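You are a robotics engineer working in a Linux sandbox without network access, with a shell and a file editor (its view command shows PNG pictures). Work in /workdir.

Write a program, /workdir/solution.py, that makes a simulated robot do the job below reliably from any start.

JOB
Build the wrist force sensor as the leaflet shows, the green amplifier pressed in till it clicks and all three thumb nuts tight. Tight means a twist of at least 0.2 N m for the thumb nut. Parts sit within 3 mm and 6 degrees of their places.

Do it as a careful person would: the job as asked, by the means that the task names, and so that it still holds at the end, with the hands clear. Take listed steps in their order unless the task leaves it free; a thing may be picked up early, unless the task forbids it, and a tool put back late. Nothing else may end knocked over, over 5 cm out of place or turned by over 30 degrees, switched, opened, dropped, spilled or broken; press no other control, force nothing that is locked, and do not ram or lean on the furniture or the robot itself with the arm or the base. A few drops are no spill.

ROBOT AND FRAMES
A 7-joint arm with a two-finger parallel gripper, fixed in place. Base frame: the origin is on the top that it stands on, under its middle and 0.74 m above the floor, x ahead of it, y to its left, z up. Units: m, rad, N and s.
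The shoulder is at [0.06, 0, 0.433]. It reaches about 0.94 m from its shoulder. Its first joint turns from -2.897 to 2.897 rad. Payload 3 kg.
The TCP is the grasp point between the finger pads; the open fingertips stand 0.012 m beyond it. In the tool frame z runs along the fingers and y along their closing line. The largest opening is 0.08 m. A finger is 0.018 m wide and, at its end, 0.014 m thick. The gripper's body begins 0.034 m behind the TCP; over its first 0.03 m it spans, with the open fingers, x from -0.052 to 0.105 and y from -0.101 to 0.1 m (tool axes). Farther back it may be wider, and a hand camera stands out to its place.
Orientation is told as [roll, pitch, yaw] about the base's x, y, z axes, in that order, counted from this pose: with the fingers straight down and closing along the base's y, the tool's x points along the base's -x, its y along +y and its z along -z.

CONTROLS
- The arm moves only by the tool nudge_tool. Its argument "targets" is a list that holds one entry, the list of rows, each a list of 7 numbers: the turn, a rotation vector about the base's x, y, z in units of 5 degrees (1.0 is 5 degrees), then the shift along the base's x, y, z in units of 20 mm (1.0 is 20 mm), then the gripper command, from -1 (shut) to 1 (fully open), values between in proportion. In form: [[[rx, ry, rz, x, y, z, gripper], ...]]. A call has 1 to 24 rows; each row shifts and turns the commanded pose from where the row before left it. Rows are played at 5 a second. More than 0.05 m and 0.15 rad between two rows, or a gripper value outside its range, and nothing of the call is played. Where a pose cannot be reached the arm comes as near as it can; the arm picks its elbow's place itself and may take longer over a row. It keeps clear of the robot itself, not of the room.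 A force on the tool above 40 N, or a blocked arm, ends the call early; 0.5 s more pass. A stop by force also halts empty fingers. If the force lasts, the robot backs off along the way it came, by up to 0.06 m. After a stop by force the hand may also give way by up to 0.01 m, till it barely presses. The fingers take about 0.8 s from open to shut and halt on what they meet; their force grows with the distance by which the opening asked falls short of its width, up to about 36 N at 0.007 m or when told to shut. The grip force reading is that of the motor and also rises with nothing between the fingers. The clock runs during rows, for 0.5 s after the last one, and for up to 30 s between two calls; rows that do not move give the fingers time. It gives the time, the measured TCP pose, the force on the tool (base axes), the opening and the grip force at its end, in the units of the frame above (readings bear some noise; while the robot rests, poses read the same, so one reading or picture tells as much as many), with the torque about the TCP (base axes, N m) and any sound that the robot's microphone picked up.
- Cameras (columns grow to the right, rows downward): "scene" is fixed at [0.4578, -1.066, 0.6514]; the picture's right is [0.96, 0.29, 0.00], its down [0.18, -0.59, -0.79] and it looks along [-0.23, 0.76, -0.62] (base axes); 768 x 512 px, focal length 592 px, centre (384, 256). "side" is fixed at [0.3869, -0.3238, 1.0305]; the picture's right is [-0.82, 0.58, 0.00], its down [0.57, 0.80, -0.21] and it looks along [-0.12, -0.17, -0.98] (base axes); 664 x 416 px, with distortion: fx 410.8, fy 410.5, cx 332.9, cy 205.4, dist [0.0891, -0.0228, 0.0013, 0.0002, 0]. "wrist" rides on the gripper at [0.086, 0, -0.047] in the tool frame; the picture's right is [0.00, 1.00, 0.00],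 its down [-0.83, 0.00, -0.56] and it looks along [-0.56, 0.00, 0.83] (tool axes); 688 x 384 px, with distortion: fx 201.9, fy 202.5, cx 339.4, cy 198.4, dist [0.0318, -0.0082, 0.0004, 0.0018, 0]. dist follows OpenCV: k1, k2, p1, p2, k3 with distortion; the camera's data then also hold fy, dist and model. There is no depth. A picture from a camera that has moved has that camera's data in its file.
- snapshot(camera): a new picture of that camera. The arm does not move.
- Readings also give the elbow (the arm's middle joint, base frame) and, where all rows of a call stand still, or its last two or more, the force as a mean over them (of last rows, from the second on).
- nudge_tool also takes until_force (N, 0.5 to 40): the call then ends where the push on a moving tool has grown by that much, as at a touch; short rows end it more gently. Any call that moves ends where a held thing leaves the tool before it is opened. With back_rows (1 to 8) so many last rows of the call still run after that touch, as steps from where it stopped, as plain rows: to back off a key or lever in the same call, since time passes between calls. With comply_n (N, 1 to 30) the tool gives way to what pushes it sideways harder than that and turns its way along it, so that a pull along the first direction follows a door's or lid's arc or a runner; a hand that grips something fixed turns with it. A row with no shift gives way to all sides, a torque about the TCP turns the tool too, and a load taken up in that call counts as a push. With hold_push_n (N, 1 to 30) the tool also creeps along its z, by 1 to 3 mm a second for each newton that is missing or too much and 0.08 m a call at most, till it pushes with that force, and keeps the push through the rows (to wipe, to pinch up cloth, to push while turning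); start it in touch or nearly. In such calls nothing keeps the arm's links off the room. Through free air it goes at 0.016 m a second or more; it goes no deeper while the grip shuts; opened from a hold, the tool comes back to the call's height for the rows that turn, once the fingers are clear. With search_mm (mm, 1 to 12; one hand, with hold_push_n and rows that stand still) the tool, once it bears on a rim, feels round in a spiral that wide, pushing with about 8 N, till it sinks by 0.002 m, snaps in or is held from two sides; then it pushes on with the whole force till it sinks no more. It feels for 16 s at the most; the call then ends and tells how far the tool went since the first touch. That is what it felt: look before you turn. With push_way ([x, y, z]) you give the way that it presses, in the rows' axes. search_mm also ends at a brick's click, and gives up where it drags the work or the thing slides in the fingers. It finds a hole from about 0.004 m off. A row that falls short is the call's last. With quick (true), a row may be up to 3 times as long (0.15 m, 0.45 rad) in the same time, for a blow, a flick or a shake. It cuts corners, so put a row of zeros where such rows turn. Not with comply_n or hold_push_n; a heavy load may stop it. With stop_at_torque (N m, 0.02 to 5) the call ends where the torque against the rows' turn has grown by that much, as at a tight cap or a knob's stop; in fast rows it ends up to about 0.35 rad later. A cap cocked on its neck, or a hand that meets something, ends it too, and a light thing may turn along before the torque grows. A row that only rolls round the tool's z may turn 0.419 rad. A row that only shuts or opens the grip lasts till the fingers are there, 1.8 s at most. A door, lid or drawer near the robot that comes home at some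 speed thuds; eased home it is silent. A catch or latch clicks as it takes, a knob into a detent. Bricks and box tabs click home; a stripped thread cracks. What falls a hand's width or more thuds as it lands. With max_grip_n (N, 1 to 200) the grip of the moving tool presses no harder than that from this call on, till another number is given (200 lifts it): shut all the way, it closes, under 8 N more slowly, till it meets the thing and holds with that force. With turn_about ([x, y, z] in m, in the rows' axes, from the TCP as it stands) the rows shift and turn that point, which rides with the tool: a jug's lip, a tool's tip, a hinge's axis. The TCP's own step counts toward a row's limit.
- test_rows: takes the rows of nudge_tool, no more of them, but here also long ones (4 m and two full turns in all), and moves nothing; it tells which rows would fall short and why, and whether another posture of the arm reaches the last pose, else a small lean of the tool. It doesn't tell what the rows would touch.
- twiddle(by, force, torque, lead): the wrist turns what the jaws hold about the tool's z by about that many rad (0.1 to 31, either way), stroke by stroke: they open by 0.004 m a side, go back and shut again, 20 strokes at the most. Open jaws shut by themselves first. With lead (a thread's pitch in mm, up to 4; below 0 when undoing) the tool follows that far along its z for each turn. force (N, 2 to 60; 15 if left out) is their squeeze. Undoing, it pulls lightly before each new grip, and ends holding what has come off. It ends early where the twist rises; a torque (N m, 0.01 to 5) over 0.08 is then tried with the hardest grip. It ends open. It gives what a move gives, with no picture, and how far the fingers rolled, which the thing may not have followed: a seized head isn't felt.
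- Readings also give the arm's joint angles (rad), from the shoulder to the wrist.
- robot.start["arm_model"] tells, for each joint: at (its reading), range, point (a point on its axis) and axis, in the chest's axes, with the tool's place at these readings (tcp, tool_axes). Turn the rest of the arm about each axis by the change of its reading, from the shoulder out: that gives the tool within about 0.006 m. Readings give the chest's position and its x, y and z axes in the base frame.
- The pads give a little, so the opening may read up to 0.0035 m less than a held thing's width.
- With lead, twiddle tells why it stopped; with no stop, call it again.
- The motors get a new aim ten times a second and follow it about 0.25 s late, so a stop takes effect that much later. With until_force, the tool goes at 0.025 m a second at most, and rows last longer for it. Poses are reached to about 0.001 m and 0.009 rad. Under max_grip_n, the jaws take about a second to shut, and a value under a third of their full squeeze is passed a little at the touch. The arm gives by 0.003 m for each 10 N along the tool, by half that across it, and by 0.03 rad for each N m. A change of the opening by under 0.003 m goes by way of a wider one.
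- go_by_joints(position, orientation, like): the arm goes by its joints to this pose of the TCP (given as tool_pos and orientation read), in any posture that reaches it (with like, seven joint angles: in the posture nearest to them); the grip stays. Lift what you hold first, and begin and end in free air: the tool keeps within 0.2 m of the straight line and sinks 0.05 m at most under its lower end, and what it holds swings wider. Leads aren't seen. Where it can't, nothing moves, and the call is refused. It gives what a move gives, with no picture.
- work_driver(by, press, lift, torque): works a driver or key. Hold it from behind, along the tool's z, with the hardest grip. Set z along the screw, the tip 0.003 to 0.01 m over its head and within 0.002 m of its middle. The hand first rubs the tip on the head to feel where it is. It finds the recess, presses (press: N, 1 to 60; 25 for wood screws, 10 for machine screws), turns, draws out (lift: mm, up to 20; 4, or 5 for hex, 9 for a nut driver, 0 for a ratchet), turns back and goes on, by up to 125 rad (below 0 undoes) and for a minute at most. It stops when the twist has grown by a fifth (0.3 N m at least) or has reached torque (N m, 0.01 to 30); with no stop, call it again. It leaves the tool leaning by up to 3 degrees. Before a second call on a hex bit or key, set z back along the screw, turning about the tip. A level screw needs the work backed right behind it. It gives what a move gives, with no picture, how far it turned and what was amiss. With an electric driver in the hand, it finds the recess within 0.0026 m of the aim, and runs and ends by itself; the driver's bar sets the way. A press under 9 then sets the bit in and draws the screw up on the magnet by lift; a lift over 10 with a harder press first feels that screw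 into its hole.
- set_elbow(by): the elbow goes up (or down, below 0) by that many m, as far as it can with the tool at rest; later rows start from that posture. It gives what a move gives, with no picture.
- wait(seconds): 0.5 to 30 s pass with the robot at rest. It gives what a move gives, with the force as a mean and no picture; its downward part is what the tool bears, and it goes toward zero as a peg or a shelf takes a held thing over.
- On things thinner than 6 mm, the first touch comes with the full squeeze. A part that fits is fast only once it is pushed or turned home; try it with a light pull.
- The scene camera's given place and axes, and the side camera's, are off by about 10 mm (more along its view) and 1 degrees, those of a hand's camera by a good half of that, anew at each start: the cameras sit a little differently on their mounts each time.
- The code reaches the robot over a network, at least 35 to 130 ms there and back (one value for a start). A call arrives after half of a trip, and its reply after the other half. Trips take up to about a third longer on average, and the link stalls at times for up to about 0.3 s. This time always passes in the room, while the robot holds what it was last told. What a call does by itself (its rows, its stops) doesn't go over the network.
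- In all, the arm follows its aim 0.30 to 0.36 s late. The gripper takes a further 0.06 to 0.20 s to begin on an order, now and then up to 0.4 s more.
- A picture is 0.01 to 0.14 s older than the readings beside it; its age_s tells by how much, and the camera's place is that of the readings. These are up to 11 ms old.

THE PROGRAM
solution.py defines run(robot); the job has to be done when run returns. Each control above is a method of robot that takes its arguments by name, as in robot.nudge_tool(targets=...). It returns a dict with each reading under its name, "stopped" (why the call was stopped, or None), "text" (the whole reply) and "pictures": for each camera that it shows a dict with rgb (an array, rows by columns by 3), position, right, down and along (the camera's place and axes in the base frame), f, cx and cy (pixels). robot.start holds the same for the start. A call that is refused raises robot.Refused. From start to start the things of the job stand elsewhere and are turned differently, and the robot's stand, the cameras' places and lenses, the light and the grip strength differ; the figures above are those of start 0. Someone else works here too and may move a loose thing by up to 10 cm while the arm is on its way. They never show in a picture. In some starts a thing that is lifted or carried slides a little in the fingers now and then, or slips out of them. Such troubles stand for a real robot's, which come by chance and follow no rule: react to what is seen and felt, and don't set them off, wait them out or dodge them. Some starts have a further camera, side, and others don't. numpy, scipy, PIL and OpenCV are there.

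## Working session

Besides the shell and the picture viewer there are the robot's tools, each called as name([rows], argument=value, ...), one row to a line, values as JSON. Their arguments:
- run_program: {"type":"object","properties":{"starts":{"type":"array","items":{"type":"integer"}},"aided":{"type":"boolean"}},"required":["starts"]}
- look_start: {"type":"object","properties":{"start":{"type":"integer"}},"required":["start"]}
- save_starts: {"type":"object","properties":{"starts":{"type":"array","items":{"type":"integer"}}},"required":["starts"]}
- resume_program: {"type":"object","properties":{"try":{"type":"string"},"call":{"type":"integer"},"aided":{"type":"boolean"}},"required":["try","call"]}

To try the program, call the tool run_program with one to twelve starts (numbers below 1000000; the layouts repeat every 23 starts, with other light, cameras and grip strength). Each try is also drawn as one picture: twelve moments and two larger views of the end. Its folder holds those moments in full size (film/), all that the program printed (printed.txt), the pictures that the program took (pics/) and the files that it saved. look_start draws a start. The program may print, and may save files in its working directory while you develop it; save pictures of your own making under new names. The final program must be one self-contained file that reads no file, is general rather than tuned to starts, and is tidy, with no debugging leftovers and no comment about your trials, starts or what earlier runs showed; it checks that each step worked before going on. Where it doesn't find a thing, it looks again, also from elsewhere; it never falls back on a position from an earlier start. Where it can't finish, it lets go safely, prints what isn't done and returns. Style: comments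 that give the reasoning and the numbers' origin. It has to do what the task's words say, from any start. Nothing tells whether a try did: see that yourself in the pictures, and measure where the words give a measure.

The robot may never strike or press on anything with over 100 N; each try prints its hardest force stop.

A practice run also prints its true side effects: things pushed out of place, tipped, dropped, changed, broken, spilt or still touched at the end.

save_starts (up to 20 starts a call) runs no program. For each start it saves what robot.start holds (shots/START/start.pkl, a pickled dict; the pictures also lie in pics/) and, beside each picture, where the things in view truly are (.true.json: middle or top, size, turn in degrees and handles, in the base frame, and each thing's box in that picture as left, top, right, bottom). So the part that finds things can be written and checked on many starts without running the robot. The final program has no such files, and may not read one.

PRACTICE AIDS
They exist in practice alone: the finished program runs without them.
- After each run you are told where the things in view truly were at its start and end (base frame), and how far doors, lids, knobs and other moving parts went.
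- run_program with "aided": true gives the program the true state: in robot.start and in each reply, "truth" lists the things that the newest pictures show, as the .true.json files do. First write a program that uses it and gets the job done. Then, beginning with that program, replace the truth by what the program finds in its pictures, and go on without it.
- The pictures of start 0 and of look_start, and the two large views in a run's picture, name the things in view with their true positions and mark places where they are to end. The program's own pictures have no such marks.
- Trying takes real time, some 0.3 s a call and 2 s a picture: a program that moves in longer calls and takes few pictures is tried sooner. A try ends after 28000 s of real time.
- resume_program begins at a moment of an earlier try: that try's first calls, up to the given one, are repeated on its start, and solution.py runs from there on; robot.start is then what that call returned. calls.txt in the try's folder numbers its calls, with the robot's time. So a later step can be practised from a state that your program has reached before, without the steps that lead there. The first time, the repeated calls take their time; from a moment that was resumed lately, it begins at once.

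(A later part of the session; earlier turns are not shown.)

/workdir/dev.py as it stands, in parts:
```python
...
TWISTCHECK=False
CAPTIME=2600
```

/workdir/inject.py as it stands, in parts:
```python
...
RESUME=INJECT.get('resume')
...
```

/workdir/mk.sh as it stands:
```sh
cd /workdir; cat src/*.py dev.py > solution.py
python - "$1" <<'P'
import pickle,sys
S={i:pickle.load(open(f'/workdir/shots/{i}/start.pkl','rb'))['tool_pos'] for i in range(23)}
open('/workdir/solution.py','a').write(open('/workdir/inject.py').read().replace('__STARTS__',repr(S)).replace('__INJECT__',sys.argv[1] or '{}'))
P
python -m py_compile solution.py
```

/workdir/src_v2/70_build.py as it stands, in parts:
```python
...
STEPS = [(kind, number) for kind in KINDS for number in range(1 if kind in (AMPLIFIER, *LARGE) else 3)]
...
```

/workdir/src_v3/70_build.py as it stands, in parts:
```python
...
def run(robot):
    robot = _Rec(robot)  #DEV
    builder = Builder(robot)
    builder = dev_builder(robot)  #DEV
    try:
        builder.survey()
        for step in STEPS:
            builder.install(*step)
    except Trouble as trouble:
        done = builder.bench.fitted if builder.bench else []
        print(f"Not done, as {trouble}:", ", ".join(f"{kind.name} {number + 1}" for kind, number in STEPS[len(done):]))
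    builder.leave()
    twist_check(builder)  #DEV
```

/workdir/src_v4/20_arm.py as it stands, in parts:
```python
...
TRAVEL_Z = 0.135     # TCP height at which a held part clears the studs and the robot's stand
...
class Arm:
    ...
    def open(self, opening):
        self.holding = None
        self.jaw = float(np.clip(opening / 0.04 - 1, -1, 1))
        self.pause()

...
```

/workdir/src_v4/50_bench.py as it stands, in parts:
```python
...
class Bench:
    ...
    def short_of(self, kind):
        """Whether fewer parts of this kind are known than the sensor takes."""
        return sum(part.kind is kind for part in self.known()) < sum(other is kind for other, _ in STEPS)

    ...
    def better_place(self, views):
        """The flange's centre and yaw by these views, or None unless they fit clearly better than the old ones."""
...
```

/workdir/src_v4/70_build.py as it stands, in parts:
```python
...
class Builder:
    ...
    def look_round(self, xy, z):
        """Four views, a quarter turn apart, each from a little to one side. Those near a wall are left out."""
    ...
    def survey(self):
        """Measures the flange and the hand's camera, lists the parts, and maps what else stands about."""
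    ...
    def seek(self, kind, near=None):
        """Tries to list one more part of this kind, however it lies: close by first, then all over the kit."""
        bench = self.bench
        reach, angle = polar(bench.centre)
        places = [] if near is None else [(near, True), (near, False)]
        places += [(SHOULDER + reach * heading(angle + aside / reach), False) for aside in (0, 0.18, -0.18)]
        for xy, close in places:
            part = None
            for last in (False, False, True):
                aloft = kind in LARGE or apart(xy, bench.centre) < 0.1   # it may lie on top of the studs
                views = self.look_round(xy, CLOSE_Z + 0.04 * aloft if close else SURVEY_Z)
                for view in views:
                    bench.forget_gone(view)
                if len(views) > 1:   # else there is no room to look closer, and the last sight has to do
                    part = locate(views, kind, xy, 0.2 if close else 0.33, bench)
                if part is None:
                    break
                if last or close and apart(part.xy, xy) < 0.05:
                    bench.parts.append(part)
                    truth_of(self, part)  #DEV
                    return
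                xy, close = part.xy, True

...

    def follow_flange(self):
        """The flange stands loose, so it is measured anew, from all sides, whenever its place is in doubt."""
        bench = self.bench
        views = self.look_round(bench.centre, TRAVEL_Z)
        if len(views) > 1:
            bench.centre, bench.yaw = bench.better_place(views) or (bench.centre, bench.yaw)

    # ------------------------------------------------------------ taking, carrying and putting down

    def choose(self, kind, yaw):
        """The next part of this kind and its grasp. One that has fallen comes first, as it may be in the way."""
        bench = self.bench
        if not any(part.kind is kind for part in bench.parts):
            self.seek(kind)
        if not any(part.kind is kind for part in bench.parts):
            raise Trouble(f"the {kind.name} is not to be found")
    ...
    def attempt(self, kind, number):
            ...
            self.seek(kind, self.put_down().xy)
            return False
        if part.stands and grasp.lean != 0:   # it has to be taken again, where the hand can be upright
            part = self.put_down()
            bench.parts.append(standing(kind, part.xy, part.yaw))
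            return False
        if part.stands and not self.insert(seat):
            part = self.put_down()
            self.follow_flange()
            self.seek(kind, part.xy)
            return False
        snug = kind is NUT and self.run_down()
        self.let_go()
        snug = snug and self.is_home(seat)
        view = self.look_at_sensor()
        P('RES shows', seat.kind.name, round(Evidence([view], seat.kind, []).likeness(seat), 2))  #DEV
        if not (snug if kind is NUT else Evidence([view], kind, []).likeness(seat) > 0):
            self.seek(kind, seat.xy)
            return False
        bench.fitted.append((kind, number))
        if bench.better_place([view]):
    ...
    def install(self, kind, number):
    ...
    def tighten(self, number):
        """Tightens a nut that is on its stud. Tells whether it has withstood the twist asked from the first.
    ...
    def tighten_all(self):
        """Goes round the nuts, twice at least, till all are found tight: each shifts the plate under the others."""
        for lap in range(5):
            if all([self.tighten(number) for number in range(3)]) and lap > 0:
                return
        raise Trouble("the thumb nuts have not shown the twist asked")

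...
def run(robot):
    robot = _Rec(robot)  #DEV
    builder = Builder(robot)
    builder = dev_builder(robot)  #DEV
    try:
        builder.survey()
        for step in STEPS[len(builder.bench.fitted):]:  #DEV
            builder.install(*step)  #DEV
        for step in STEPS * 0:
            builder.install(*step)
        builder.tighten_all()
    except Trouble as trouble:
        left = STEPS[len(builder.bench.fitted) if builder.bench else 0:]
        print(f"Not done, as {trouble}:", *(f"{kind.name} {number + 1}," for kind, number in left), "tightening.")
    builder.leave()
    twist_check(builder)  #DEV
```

```bash
cd /workdir && grep -n -B8 -A12 "RES DROPPED" runs/025_start49/out.txt | cut -c1-330
```

```text
231- #183 nudge 332.9 (338) [328.4, -31.1, 14.0] [0.0, -0.1, -60.2] F [-0.3, -0.2, 0.3] w 27.8 q [0.2, 0.7, -0.1, 2.5, 2.5, 0.1, -1.3] 
232- #184 nudge 335.7 (341) [328.4, -31.3, 14.4] [0.0, -0.2, -60.2] F [-0.05, 0.01, 0.12] w 17.2 q [0.2, 0.7, -0.1, 2.5, 2.5, 0.1, -1.3] 
233-RES grip load cap 17.2 18.0 13.0
234- #185 nudge 338.1 (344) [329.5, -31.6, 49.6] [0.0, -0.2, -60.2] F [0.7, 0.1, -0.1] w 17.2 q [0.1, 0.6, -0.0, 2.5, 2.4, 0.0, -1.2] 
235- #186 nudge 339.8 (346) [329.9, -31.9, 135.7] [0.0, -0.1, -60.0] F [0.5, -0.5, -0.8] w 17.2 q [-0.4, 0.4, 0.5, 2.6, 2.3, -0.3, -1.2] 
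236- #187 go_by_joints REFUSED it found no way there; nothing moved
237- #188 go_by_joints REFUSED it found no way there; nothing moved
238- #189 go_by 342.0 (349) [377.0, -78.3, 132.7] [4.2, -4.6, -62.8] F [1.2, 0.9, -0.5] w 0.0 q [-0.3, 0.3, 0.4, 2.7, 1.7, -0.2, -0.6] STOP heard: thud stopped: the held thing left the tool; the commanded pose is now the measured one
239:RES DROPPED load cap [377. -78. 133.] 342.0
240- #190 nudge 343.4 (350) [376.9, -78.4, 132.6] [4.1, -4.6, -62.8] F [-0.44, 0.23, 0.1] w 7.8 q [-0.3, 0.3, 0.4, 2.7, 1.7, -0.2, -0.6] 
241- #191 nudge 344.6 (351) [377.1, -78.1, 161.2] [4.2, -4.7, -62.8] F [-0.6, 0.0, 0.4] w 7.8 q [-0.8, 0.4, 0.8, 2.6, 2.0, -0.3, -1.0] 
242- #192 go_by 348.4 (353) [400.2, -83.8, 161.5] [0.2, -0.1, -71.5] F [0.0, 0.5, -0.2] w 7.8 q [-0.2, 0.1, -0.0, 2.9, 0.0, 0.1, 1.0] 
243- #193 nudge 349.4 (354) [398.8, -84.0, 174.0] [0.2, -0.1, -71.5] F [0.8, 0.0, 0.6] w 7.8 q [-0.2, 0.1, -0.0, 2.9, 0.0, 0.2, 1.0] 
244- #194 go_by 356.0 (358) [387.1, -124.2, 174.2] [-0.2, 0.2, 166.1] F [-0.3, -0.6, 0.0] w 7.8 q [-0.4, 0.1, 0.0, 2.9, 0.0, 0.2, -3.3] 
245- #195 go_by 357.3 (359) [387.7, -124.8, 135.5] [-0.2, 0.2, 166.0] F [0.1, 1.5, 0.2] w 7.8 q [-0.4, 0.2, 0.0, 2.8, -0.0, 0.1, -3.2] 
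246- #196 nudge 358.5 (360) [387.6, -124.7, 103.6] [-0.2, 0.1, 166.0] F [0.9, -0.3, -0.5] w 7.8 q [-0.4, 0.4, 0.0, 2.8, -0.0, -0.0, -3.2] 
247- #197 wait 359.6 (362) [387.4, -124.7, 103.6] [-0.2, 0.2, 166.0] F [-0.23, -0.17, -0.17] w 7.8 q [-0.4, 0.4, 0.0, 2.8, -0.0, -0.0, -3.2] 
248- #198 snap wrist
249- #199 nudge 360.9 (364) [388.3, -123.9, 134.6] [-0.2, 0.2, 166.0] F [-0.8, 0.2, -0.5] w 7.8 q [-0.4, 0.2, 0.0, 2.8, -0.1, 0.1, -3.2] 
250- #200 nudge 362.3 (365) [385.3, -123.8, 197.5] [-0.2, 0.2, 166.0] F [-0.3, -0.2, 0.3] w 7.8 q [-0.4, -0.0, 0.1, 2.9, 0.0, 0.3, -3.3] 
251- #201 go_by 367.8 (368) [407.3, -41.9, 196.7] [0.0, -0.3, -13.6] F [0.8, -0.2, -0.4] w 7.8 q [-0.4, -0.0, 0.3, 2.9, 0.0, 0.3, 0.1] 
--
663- #542 nudge 975.1 (1199) [372.8, -143.0, 95.1] [-0.1, 0.0, 59.8] F [-0.1, -1.2, -0.8] w 36.1 q [-0.4, 0.4, -0.0, 2.8, -0.1, -0.1, -1.4] 
664- #543 nudge 979.0 (1202) [374.2, -141.5, 17.4] [-0.1, 0.0, 59.8] F [-0.4, 0.7, -0.1] w 36.1 q [-0.4, 0.7, -0.0, 2.7, -0.1, -0.2, -1.4] 
665- #544 nudge 981.3 (1204) [374.4, -142.0, 17.5] [0.0, 0.0, 59.8] F [-0.08, -0.02, 0.12] w 25.6 q [-0.4, 0.7, -0.0, 2.7, -0.1, -0.2, -1.4] 
666-RES grip thumb nut 25.6 26.0 13.2
667- #545 nudge 983.7 (1207) [374.0, -142.1, 52.2] [0.0, 0.0, 59.8] F [0.0, -0.5, -0.5] w 25.6 q [-0.4, 0.6, -0.0, 2.7, -0.1, -0.2, -1.4] 
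668-RES way (35, [54, 54, 54, 54, 54, 54, 54, 54, 54, 54, 54, 54, 54, 54, 54, 54, 56, 56, 56, 56, 56, 56, 56, 56, 54, 54, 54, 54, 54, 69, 87, 102, 102, 102, 102])
669- #546 nudge 984.8 (1209) [373.6, -141.9, 53.9] [0.0, 0.0, 59.8] F [-0.5, -1.1, -0.7] w 25.6 q [-0.4, 0.6, -0.0, 2.7, -0.1, -0.2, -1.4] 
670- #547 nudge 989.2 (1213) [332.2, -377.7, 55.5] [0.0, 0.1, 57.8] F [-0.7, 0.0, 0.3] w 5.9 q [-1.0, 0.6, 0.0, 2.4, -0.2, 0.1, -1.8] STOP stopped in row 19: the held thing left the tool; the commanded pose is now the measured one
671:RES DROPPED thumb nut [ 332. -378.   56.] 989.2
672- #548 nudge 990.5 (1215) [332.1, -376.4, 55.6] [0.1, 0.1, 57.8] F [-0.23, -0.05, 0.05] w 13.1 q [-1.0, 0.6, 0.0, 2.4, -0.2, 0.1, -1.8] 
673- #549 nudge 992.5 (1216) [332.1, -376.7, 137.0] [0.1, 0.1, 57.8] F [-0.4, 0.1, 0.4] w 13.1 q [-1.1, 0.4, 0.1, 2.5, -0.2, 0.3, -1.8] 
674- #550 nudge 993.5 (1218) [331.8, -377.8, 146.3] [0.1, 0.1, 57.9] F [-0.3, -0.1, -0.1] w 13.1 q [-1.1, 0.4, 0.1, 2.5, -0.2, 0.3, -1.8] 
675- #551 go_by 996.4 (1220) [299.3, -400.2, 144.6] [0.0, 0.0, 125.7] F [0.3, 0.1, 0.6] w 13.1 q [-1.1, 0.4, 0.0, 2.5, -0.0, 0.3, -3.2] 
676- #552 wait 997.4 (1221) [299.4, -400.1, 144.6] [0.0, 0.0, 125.6] F [0.38, 0.03, -0.25] w 13.1 q [-1.1, 0.4, 0.0, 2.5, -0.0, 0.3, -3.2] 
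677- #553 snap wrist
678- #554 go_by 1000.8 (1224) [355.8, -408.9, 144.6] [-0.2, 0.2, 35.8] F [0.0, 0.2, 0.4] w 13.1 q [-0.9, 0.4, -0.0, 2.4, 0.0, 0.3, -1.6] 
679- #555 wait 1001.9 (1225) [355.6, -408.8, 144.6] [-0.2, 0.2, 35.9] F [0.24, -0.21, -0.25] w 13.1 q [-0.9, 0.4, -0.0, 2.4, 0.0, 0.3, -1.6] 
680- #556 snap wrist
681- #557 go_by 1005.2 (1229) [364.6, -353.0, 144.7] [-0.1, -0.1, -54.1] F [-0.4, 0.0, -0.3] w 13.1 q [-0.8, 0.4, -0.0, 2.5, 0.0, 0.3, 0.1] 
682- #558 wait 1006.3 (1229) [364.6, -353.2, 144.6] [-0.1, -0.1, -54.0] F [0.28, -0.08, -0.25] w 13.1 q [-0.8, 0.4, -0.0, 2.5, 0.0, 0.3, 0.1] 
683- #559 snap wrist
```

```bash
cd /workdir && cat t31.py t32.py; ls runs | tr '\n' ' '; cat inject.py | head -80
```

```text
from lib import *
def table(run, verbose=True):
    C=calls(run); last={}; tot={}
    for n in range(1,len(C)):
        name,kw,r=C[n]
        if not isinstance(r,dict) or 'tool_pos' not in r: continue
        T=r.get('truth') or []
        T=T['things'] if isinstance(T,dict) else T
        fl=[t for t in T if t['name']=='sensor flange']
        nuts=[t for t in T if t['name']=='thumb nut' and 0.07<t['centre'][2]<0.0775 and apart(t['centre'],r['tool_pos'])<0.012]
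        if not nuts or r['tool_pos'][2]>0.095: continue
        t=nuts[0]
        rows=kw.get('targets',[[[0]*7]])[0]
        turn=sum(x[2] for x in rows)*5
        if rows[0][6]>-0.9 and name=='nudge_tool' or (abs(turn)<0.5 and name=='nudge_tool'): continue
        prev=C[n-1][2]; PT=prev.get('truth') or []; PT=PT['things'] if isinstance(PT,dict) else PT
        p=[u for u in PT if u['name']=='thumb nut' and apart(u['centre'],t['centre'])<0.01]
        dn=wrap(np.radians(t['yaw']-p[0]['yaw']))/DEG if p else np.nan
        dh=wrap(r['orientation'][2]-prev['orientation'][2])/DEG
        if abs(turn)>100 and not r['stopped']: continue
        print(n,t['centre'][:2],'asked %.0f hand %.1f nut %.0f (%.0f)'%(turn,dh,dn,t['yaw']),'w %.1f'%(r['gripper_width']*1000),'Tz',r['torque'][2],'N',r['finger_force'],'STOP' if r['stopped'] else '',fl and fl[0]['yaw'])
if __name__=='__main__': table(sys.argv[1])
from lib import *
run=sys.argv[1]
C=calls(run); last=None
for n in range(1,len(C)):
    name,kw,r=C[n]
    if not isinstance(r,dict) or 'tool_pos' not in r: continue
    T=r.get('truth') or []
    T=T['things'] if isinstance(T,dict) else T
    fl=[t for t in T if t['name']=='sensor flange']
    nuts=sorted([(tuple(np.round(t['centre'][:2],2)),t['yaw']) for t in T if t['name']=='thumb nut' and 0.07<t['centre'][2]<0.0765])
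    if not nuts: continue
    cur=[y for _,y in nuts]
    if cur!=last: print(n,r['time'],name[:5],np.round(np.array(r['tool_pos'])*1000).tolist(),'w %.1f'%(r['gripper_width']*1000),r['torque'][2],cur,[c for c,_ in nuts] if last is None or len(cur)!=len(last) else '')
    last=cur
003_start1 004_start0 005_start0 006_start0 007_start0 008_start0 009_start19 010_start19 011_start8 012_start1 012_start14 012_start19 012_start21 012_start4 012_start6 013_start8 014_start31 015_start0 015_start1 015_start10 015_start11 015_start12 015_start13 015_start3 015_start4 015_start5 015_start7 015_start8 015_start9 016_start1 016_start10 016_start12 016_start3 016_start4 016_start5 016_start8 016_start9 017_start0 017_start1 017_start13 017_start14 017_start19 017_start3 017_start4 017_start9 018_start18 018_start2 018_start21 018_start22 019_start22 020_start14 020_start16 020_start18 020_start19 020_start21 020_start22 021_start16 022_start16 023_start16 024_start16 025_start46 025_start47 025_start49 025_start51 025_start53 025_start56 025_start61 025_start66 
STARTS=__STARTS__
INJECT=__INJECT__
def start_no(robot):
    for i,p in STARTS.items():
        if np.abs(np.array(robot.start['tool_pos'])-p).max()<0.0006: return i
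class DevBuilder(Builder):
    def setup(s, seed, styles):
        s.rng=np.random.default_rng(seed); s.styles=styles; s.todo=None
    def install(s, kind, number):
        s.todo=s.rng.choice(s.styles)
        if kind in LARGE and s.todo=='tumble': s.todo='low'
        P('RES ---- step',kind.name,number,s.todo)
        Builder.install(s,kind,number)
    def drop(s):
        a=s.arm; a.holding=None; a.jaw=float(np.clip((a.width+0.012)/0.04-1,-1,1)); a.pause(); a.jaw=-1.0; a.pause(); raise Dropped
    def insert(s, seat):
        a=s.arm; todo,s.todo=s.todo,None
        if todo=='offset':
            d=s.rng.uniform(1.5,3.2)*MM*np.r_[heading(s.rng.uniform(0,7)),0]; P('RES inject offset',d*1000); s.held=Part(s.held.kind,s.held.middle+d,s.held.axes)
        if todo in ('low','sensor','tumble'):
            s.lift()
            for yaw in sorted(hand_yaws(seat, s.held), key=lambda yaw: abs(wrap(yaw - yaw_and_lean(a.aim_axes)[0]))):
                way=low_way(s.bench,a,s.held,seat.middle-attitude(yaw)@s.held.middle,attitude(yaw))
                if way: break
            if way:
                n=len(way)-int(s.rng.integers(0,4)) if todo=='sensor' else int(s.rng.integers(1,max(2,len(way)-5)))
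                a.follow(way[:n],step=0.026)
                if todo=='tumble':
                    a.rise(0.1); a.move(a.aim,attitude(yaw_and_lean(a.aim_axes)[0],s.rng.choice([-50,50,60])*DEG))
                s.drop()
        return Builder.insert(s,seat)
def dev_builder(robot):
    i=start_no(robot); P('RES start',i)
    if i not in INJECT: return Builder(robot)
    b=DevBuilder(robot); b.setup(i+INJECT.get('seed',0),INJECT[i]); return b
import glob as _glob
def _resume_survey(s):
    ds=[_pk.load(open(f,'rb')) for f in _glob.glob('/workdir/bench_*.pkl')]
    d=min(ds,key=lambda d:apart(d['centre'],s.arm.at)+np.abs(d.get('_key',0)))
    b=s.bench=Bench(d['centre'],d['yaw']); b.__dict__.update(d); s.mount=d['_mount']
    b.fitted=list(STEPS[:RESUME]); left=[k for k,_ in STEPS[RESUME:]]
    b.parts=[standing(KINDS[k],xy) for k,xy in d['_parts'] if KINDS[k] in left]
    s.arm.kinematics.open_side=polar(b.centre)[1]; s.arm.snapped=True; s.arm.open(0.034)
RESUME=INJECT.get('resume')
if RESUME: Builder.survey=_resume_survey
if 'exp' in INJECT: exec(open('/workdir/'+INJECT['exp']).read())
```

```bash
cd /workdir && python t32.py 025_start49 | cut -c1-130 | tail -75
```

```text
441 796.5 nudge [278.0, -393.0, 84.0] w 25.1 -0.02 [-31.0] [(np.float64(0.28), np.float64(-0.4))]
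446 804.4 nudge [279.0, -393.0, 83.0] w 25.1 -0.05 [-58.0] 
447 805.7 nudge [279.0, -393.0, 83.0] w 32.1 0.04 [-57.0] 
526 950.5 nudge [215.0, -358.0, 84.0] w 25.7 -0.13 [-56.0] 
649 1180.1 nudge [214.0, -431.0, 87.0] w 25.6 0.04 [145.0, -56.0] [(np.float64(0.21), np.float64(-0.43)), (np.float64(0.28), np.fl
654 1189.0 nudge [214.0, -431.0, 86.0] w 24.9 0.02 [61.0, -56.0] 
655 1190.3 nudge [214.0, -431.0, 86.0] w 31.9 -0.04 [62.0, -56.0] 
669 1220.2 nudge [277.0, -395.0, 84.0] w 25.0 0.37 [62.0, -57.0] 
690 1260.2 nudge [214.0, -431.0, 84.0] w 24.7 -0.2 [14.0, -57.0] 
691 1266.7 nudge [214.0, -431.0, 83.0] w 24.7 -0.25 [-27.0, 40.0, -57.0] [(np.float64(0.21), np.float64(-0.43)), (np.float64(0.21)
702 1289.9 nudge [277.0, -395.0, 83.0] w 25.2 0.36 [-27.0, 40.0, -58.0] 
712 1304.9 nudge [214.0, -358.0, 84.0] w 24.8 -0.21 [-27.0, 36.0, -58.0] 
713 1310.4 nudge [214.0, -358.0, 84.0] w 24.8 -0.21 [-27.0, 2.0, -58.0] 
724 1330.8 nudge [214.0, -432.0, 83.0] w 24.9 -0.06 [-54.0, 2.0, -58.0] 
```

```bash
cd /workdir && grep -il "crack" runs/*/out.txt; grep -h "heard" runs/025*/out.txt | sed 's/.*heard: //; s/ stopped.*//' | cut -c1-30 | sort | uniq -c; grep -A3 -B3 "RES recentre 4" runs/025_start56/out.txt | cut -c1-200 | head -20; grep "RES recentre 1" runs/025_start56/out.txt | cut -c1-80; for r in 46 51 56 61; do echo == $r; grep -m1 "RES grip housing" runs/025_start$r/out.txt; grep "RES twist" runs/025_start$r/out.txt | sed 's/, \[(\[.*//' | cut -c11-100 | tail -9; done
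```

```text
      7 snap
      1 thud
 #282 go_by 468.5 (472) [219.6, -358.7, 135.2] [0.2, -0.2, -155.9] F [-0.1, 1.1, 0.4] w 25.2 q [-1.1, 0.3, -0.0, 2.7, 0.0, 0.1, 1.5] 
 #283 wait 469.8 (472) [219.6, -358.8, 135.2] [0.2, -0.2, -155.8] F [-0.03, -0.15, -0.16] w 25.2 q [-1.1, 0.3, -0.0, 2.7, 0.0, 0.1, 1.5] 
 #284 snap wrist
RES recentre 4 [-0.46 -0.8   0.1 ] 0.62 0.63
RES fitted preload bush 0 469.8
RES plan preload bush [ 125.6 -237.9    7.4] 0 [120.   0.] 0.03 1.4 [-1.1  0.3 -0.4  2.7 -2.4 -0.2 -1.1]
 #285 nudge 473.7 (479) [219.6, -358.8, 135.2] [0.2, -0.2, -155.8] F [0.07, -0.24, -0.09] w 30.3 q [-1.1, 0.3, -0.0, 2.7, 0.0, 0.1, 1.5] 
RES recentre 1 [-0.44  0.05  4.52] 0.65 0.72
RES recentre 1 [-0.21  0.41 -0.46] 0.74 0.76
RES recentre 1 [0.37 0.59 0.01] 0.72 0.71
RES recentre 1 [-0.16  0.1  -0.04] 0.73 0.72
RES recentre 1 [-0.47 -0.28  0.3 ] 0.68 0.69
RES recentre 1 [-0.45  0.04  0.82] 0.69 0.68
RES recentre 1 [-0.24  0.    0.52] 0.64 0.65
RES recentre 1 [-0.23  0.05  1.03] 0.58 0.58
RES recentre 1 [-0.29 -0.87 -0.03] 0.82 0.85
RES recentre 1 [-0.6  -1.   -0.15] 0.28 0.61
RES recentre 1 [-0.74 -0.61  0.02] 0.52 0.48
RES recentre 1 [-0.43  0.7   0.13] 0.4 0.42
RES recentre 1 [-0.73 -0.03  0.41] 0.35 0.44
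RES recentre 1 [-0.2   0.05 -0.14] 0.43 0.44
RES recentre 1 [-0.65  0.05 -0.28] 0.41 0.4
RES recentre 1 [-0.73  0.2  -0.29] 0.41 0.42
RES recentre 1 [-0.55 -0.06 -0.26] 0.47 0.47
RES recentre 1 [-0.51  0.64 -0.55] 0.35 0.4
RES recentre 1 [-0.6   0.03 -0.65] 0.4 0.46
RES recentre 1 [-0.56  0.06 -0.66] 0.46 0.45
RES recentre 1 [-0.8   0.06 -0.47] 0.37 0.41
== 46
RES grip housing ring 3.9 4.3 33.2
0.35 True -0.11 -132.0 ([-74.0, 158.0, 96.0]
0.23 True -0.12 58.0 ([-74.0, 158.0, 96.0]
0.35 False 0.38 -3.0 ([-74.0, 158.0, 96.0]
0.23 True -0.12 39.0 ([-74.0, 146.0, 96.0]
0.35 False 0.35 -23.0 ([-74.0, 146.0, 97.0]
0.35 True -0.01 -23.0 ([-74.0, 146.0, 97.0]
0.23 True -0.24 50.0 ([-74.0, 146.0, 95.0]
0.35 False 0.01 -12.0 ([-74.0, 147.0, 90.0]
0.35 True -0.14 -17.0 ([-74.0, 147.0, 89.0]
== 51
RES grip housing ring 5.1 4.3 27.9
0.23 True -0.17 49.0 ([35.0, 68.0, 79.0]
0.35 False 0.26 -12.0 ([35.0, 68.0, 79.0]
0.35 False 0.22 -76.0 ([35.0, 68.0, 79.0]
0.23 True 0.0 34.0 ([35.0, 52.0, 79.0]
0.35 False 0.26 -28.0 ([35.0, 52.0, 79.0]
0.35 False 0.17 -91.0 ([35.0, 52.0, 79.0]
0.23 True -0.07 55.0 ([35.0, 52.0, 79.0]
0.35 False 0.2 -8.0 ([35.0, 53.0, 73.0]
0.35 False 0.2 -70.0 ([35.0, 53.0, 71.0]
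== 56
RES grip housing ring 4.3 4.3 39.8
0.35 False 0.27 -50.0 ([89.0, 110.0, -82.0]
0.35 True -0.14 -69.0 ([89.0, 110.0, -82.0]
0.23 True -0.11 64.0 ([89.0, 110.0, -82.0]
0.35 True -0.01 41.0 ([89.0, 110.0, -82.0]
0.23 True -0.04 59.0 ([89.0, 107.0, -82.0]
0.35 True -0.02 54.0 ([89.0, 102.0, -82.0]
0.23 True -0.2 53.0 ([89.0, 102.0, -82.0]
0.35 False 0.03 -10.0 ([89.0, 102.0, -88.0]
0.35 True -0.1 -16.0 ([89.0, 102.0, -88.0]
== 61
RES grip housing ring 5.0 4.3 40.3
0.35 False 0.4 -39.0 ([154.0, -3.0, -50.0]
0.23 True -0.26 48.0 ([154.0, -3.0, -50.0]
0.35 False 0.32 -14.0 ([153.0, -4.0, -50.0]
0.35 True -0.1 -14.0 ([153.0, -4.0, -50.0]
0.23 True -0.16 58.0 ([154.0, -3.0, -50.0]
0.35 True -0.05 0.0 ([154.0, -12.0, -50.0]
0.23 True -0.21 54.0 ([153.0, -12.0, -50.0]
0.35 False 0.22 -9.0 ([153.0, -11.0, -56.0]
0.35 True -0.24 -11.0 ([153.0, -11.0, -56.0]
```

```bash
cd /workdir && python - <<'E'
p='src/70_build.py'; s=open(p).read()
def rep(a,b):
    global s
    assert s.count(a)==1,a
    s=s.replace(a,b)
rep('''        """Goes round the nuts, twice at least, till all are found tight: each shifts the plate under the others."""
        for lap in range(5):
            if all([self.tighten(number) for number in range(3)]) and lap > 0:
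                return
''','''        """Goes round the nuts till all are found tight.

        The plate rocks on the cells, so each nut eases the one before it, by up to half of that one's
        twist at first and by much less in each further lap. Hence there are three laps at least.
        """
        for lap in range(6):
            if all([self.tighten(number) for number in range(3)]) and lap >= 2:
                return
''')
rep('''        for step in STEPS[len(builder.bench.fitted):]:  #DEV
            builder.install(*step)  #DEV
        for step in STEPS * 0:
''','''        for step in STEPS:
''')
rep('''        bench = self.bench
        views = self.look_round(bench.centre, TRAVEL_Z)
        if len(views) > 1:
            bench.centre, bench.yaw = bench.better_place(views) or (bench.centre, bench.yaw)
''','''        bench = self.bench
        views = self.look_round(bench.centre, TRAVEL_Z) if bench.fitted else []
        if len(views) > 1:
            bench.centre, bench.yaw = bench.better_place(views) or (bench.centre, bench.yaw)
        if not bench.fitted:   # nothing has borne out the survey yet, so all of it is done again
            self.survey()
''')
rep('''            self.follow_flange()
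            self.seek(kind, part.xy)
            return False
''','''            self.follow_flange()
            if self.bench.short_of(kind):
                self.seek(kind, part.xy)
            return False
''')
open(p,'w').write(s)
p='inject.py'; s=open(p).read()
rep("if RESUME: Builder.survey=_resume_survey","""if RESUME:
    Builder.survey=_resume_survey; _inst=Builder.install
    Builder.install=lambda s,k,n: None if (k,n) in s.bench.fitted else _inst(s,k,n)""")
open(p,'w').write(s)
E
sed -n '/def follow_flange/,/^$/p' src/70_build.py; sed -i 's/^CAPTIME=2600/CAPTIME=3000/' dev.py; sh mk.sh
```

```text
    def follow_flange(self):
        """The flange stands loose, so it is measured anew, from all sides, whenever its place is in doubt."""
        bench = self.bench
        views = self.look_round(bench.centre, TRAVEL_Z) if bench.fitted else []
        if len(views) > 1:
            bench.centre, bench.yaw = bench.better_place(views) or (bench.centre, bench.yaw)
        if not bench.fitted:   # nothing has borne out the survey yet, so all of it is done again
            self.survey()
```

```bash
cd /workdir && python - <<'E'
p='src/70_build.py'; s=open(p).read()
a=s.index("        views = self.look_round(bench.centre, TRAVEL_Z) if bench.fitted else []"); b=s.index("    # ------------------------------------------------------------ taking")
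s=s[:a]+'''        if not bench.fitted:   # nothing has borne out the survey yet, so all of it is done again
            self.survey()
        elif len(views := self.look_round(bench.centre, TRAVEL_Z)) > 1:
            bench.centre, bench.yaw = bench.better_place(views) or (bench.centre, bench.yaw)

'''+s[b:]
open(p,'w').write(s)
E
sh mk.sh; python --version
```

```text
Python 3.13.15
```

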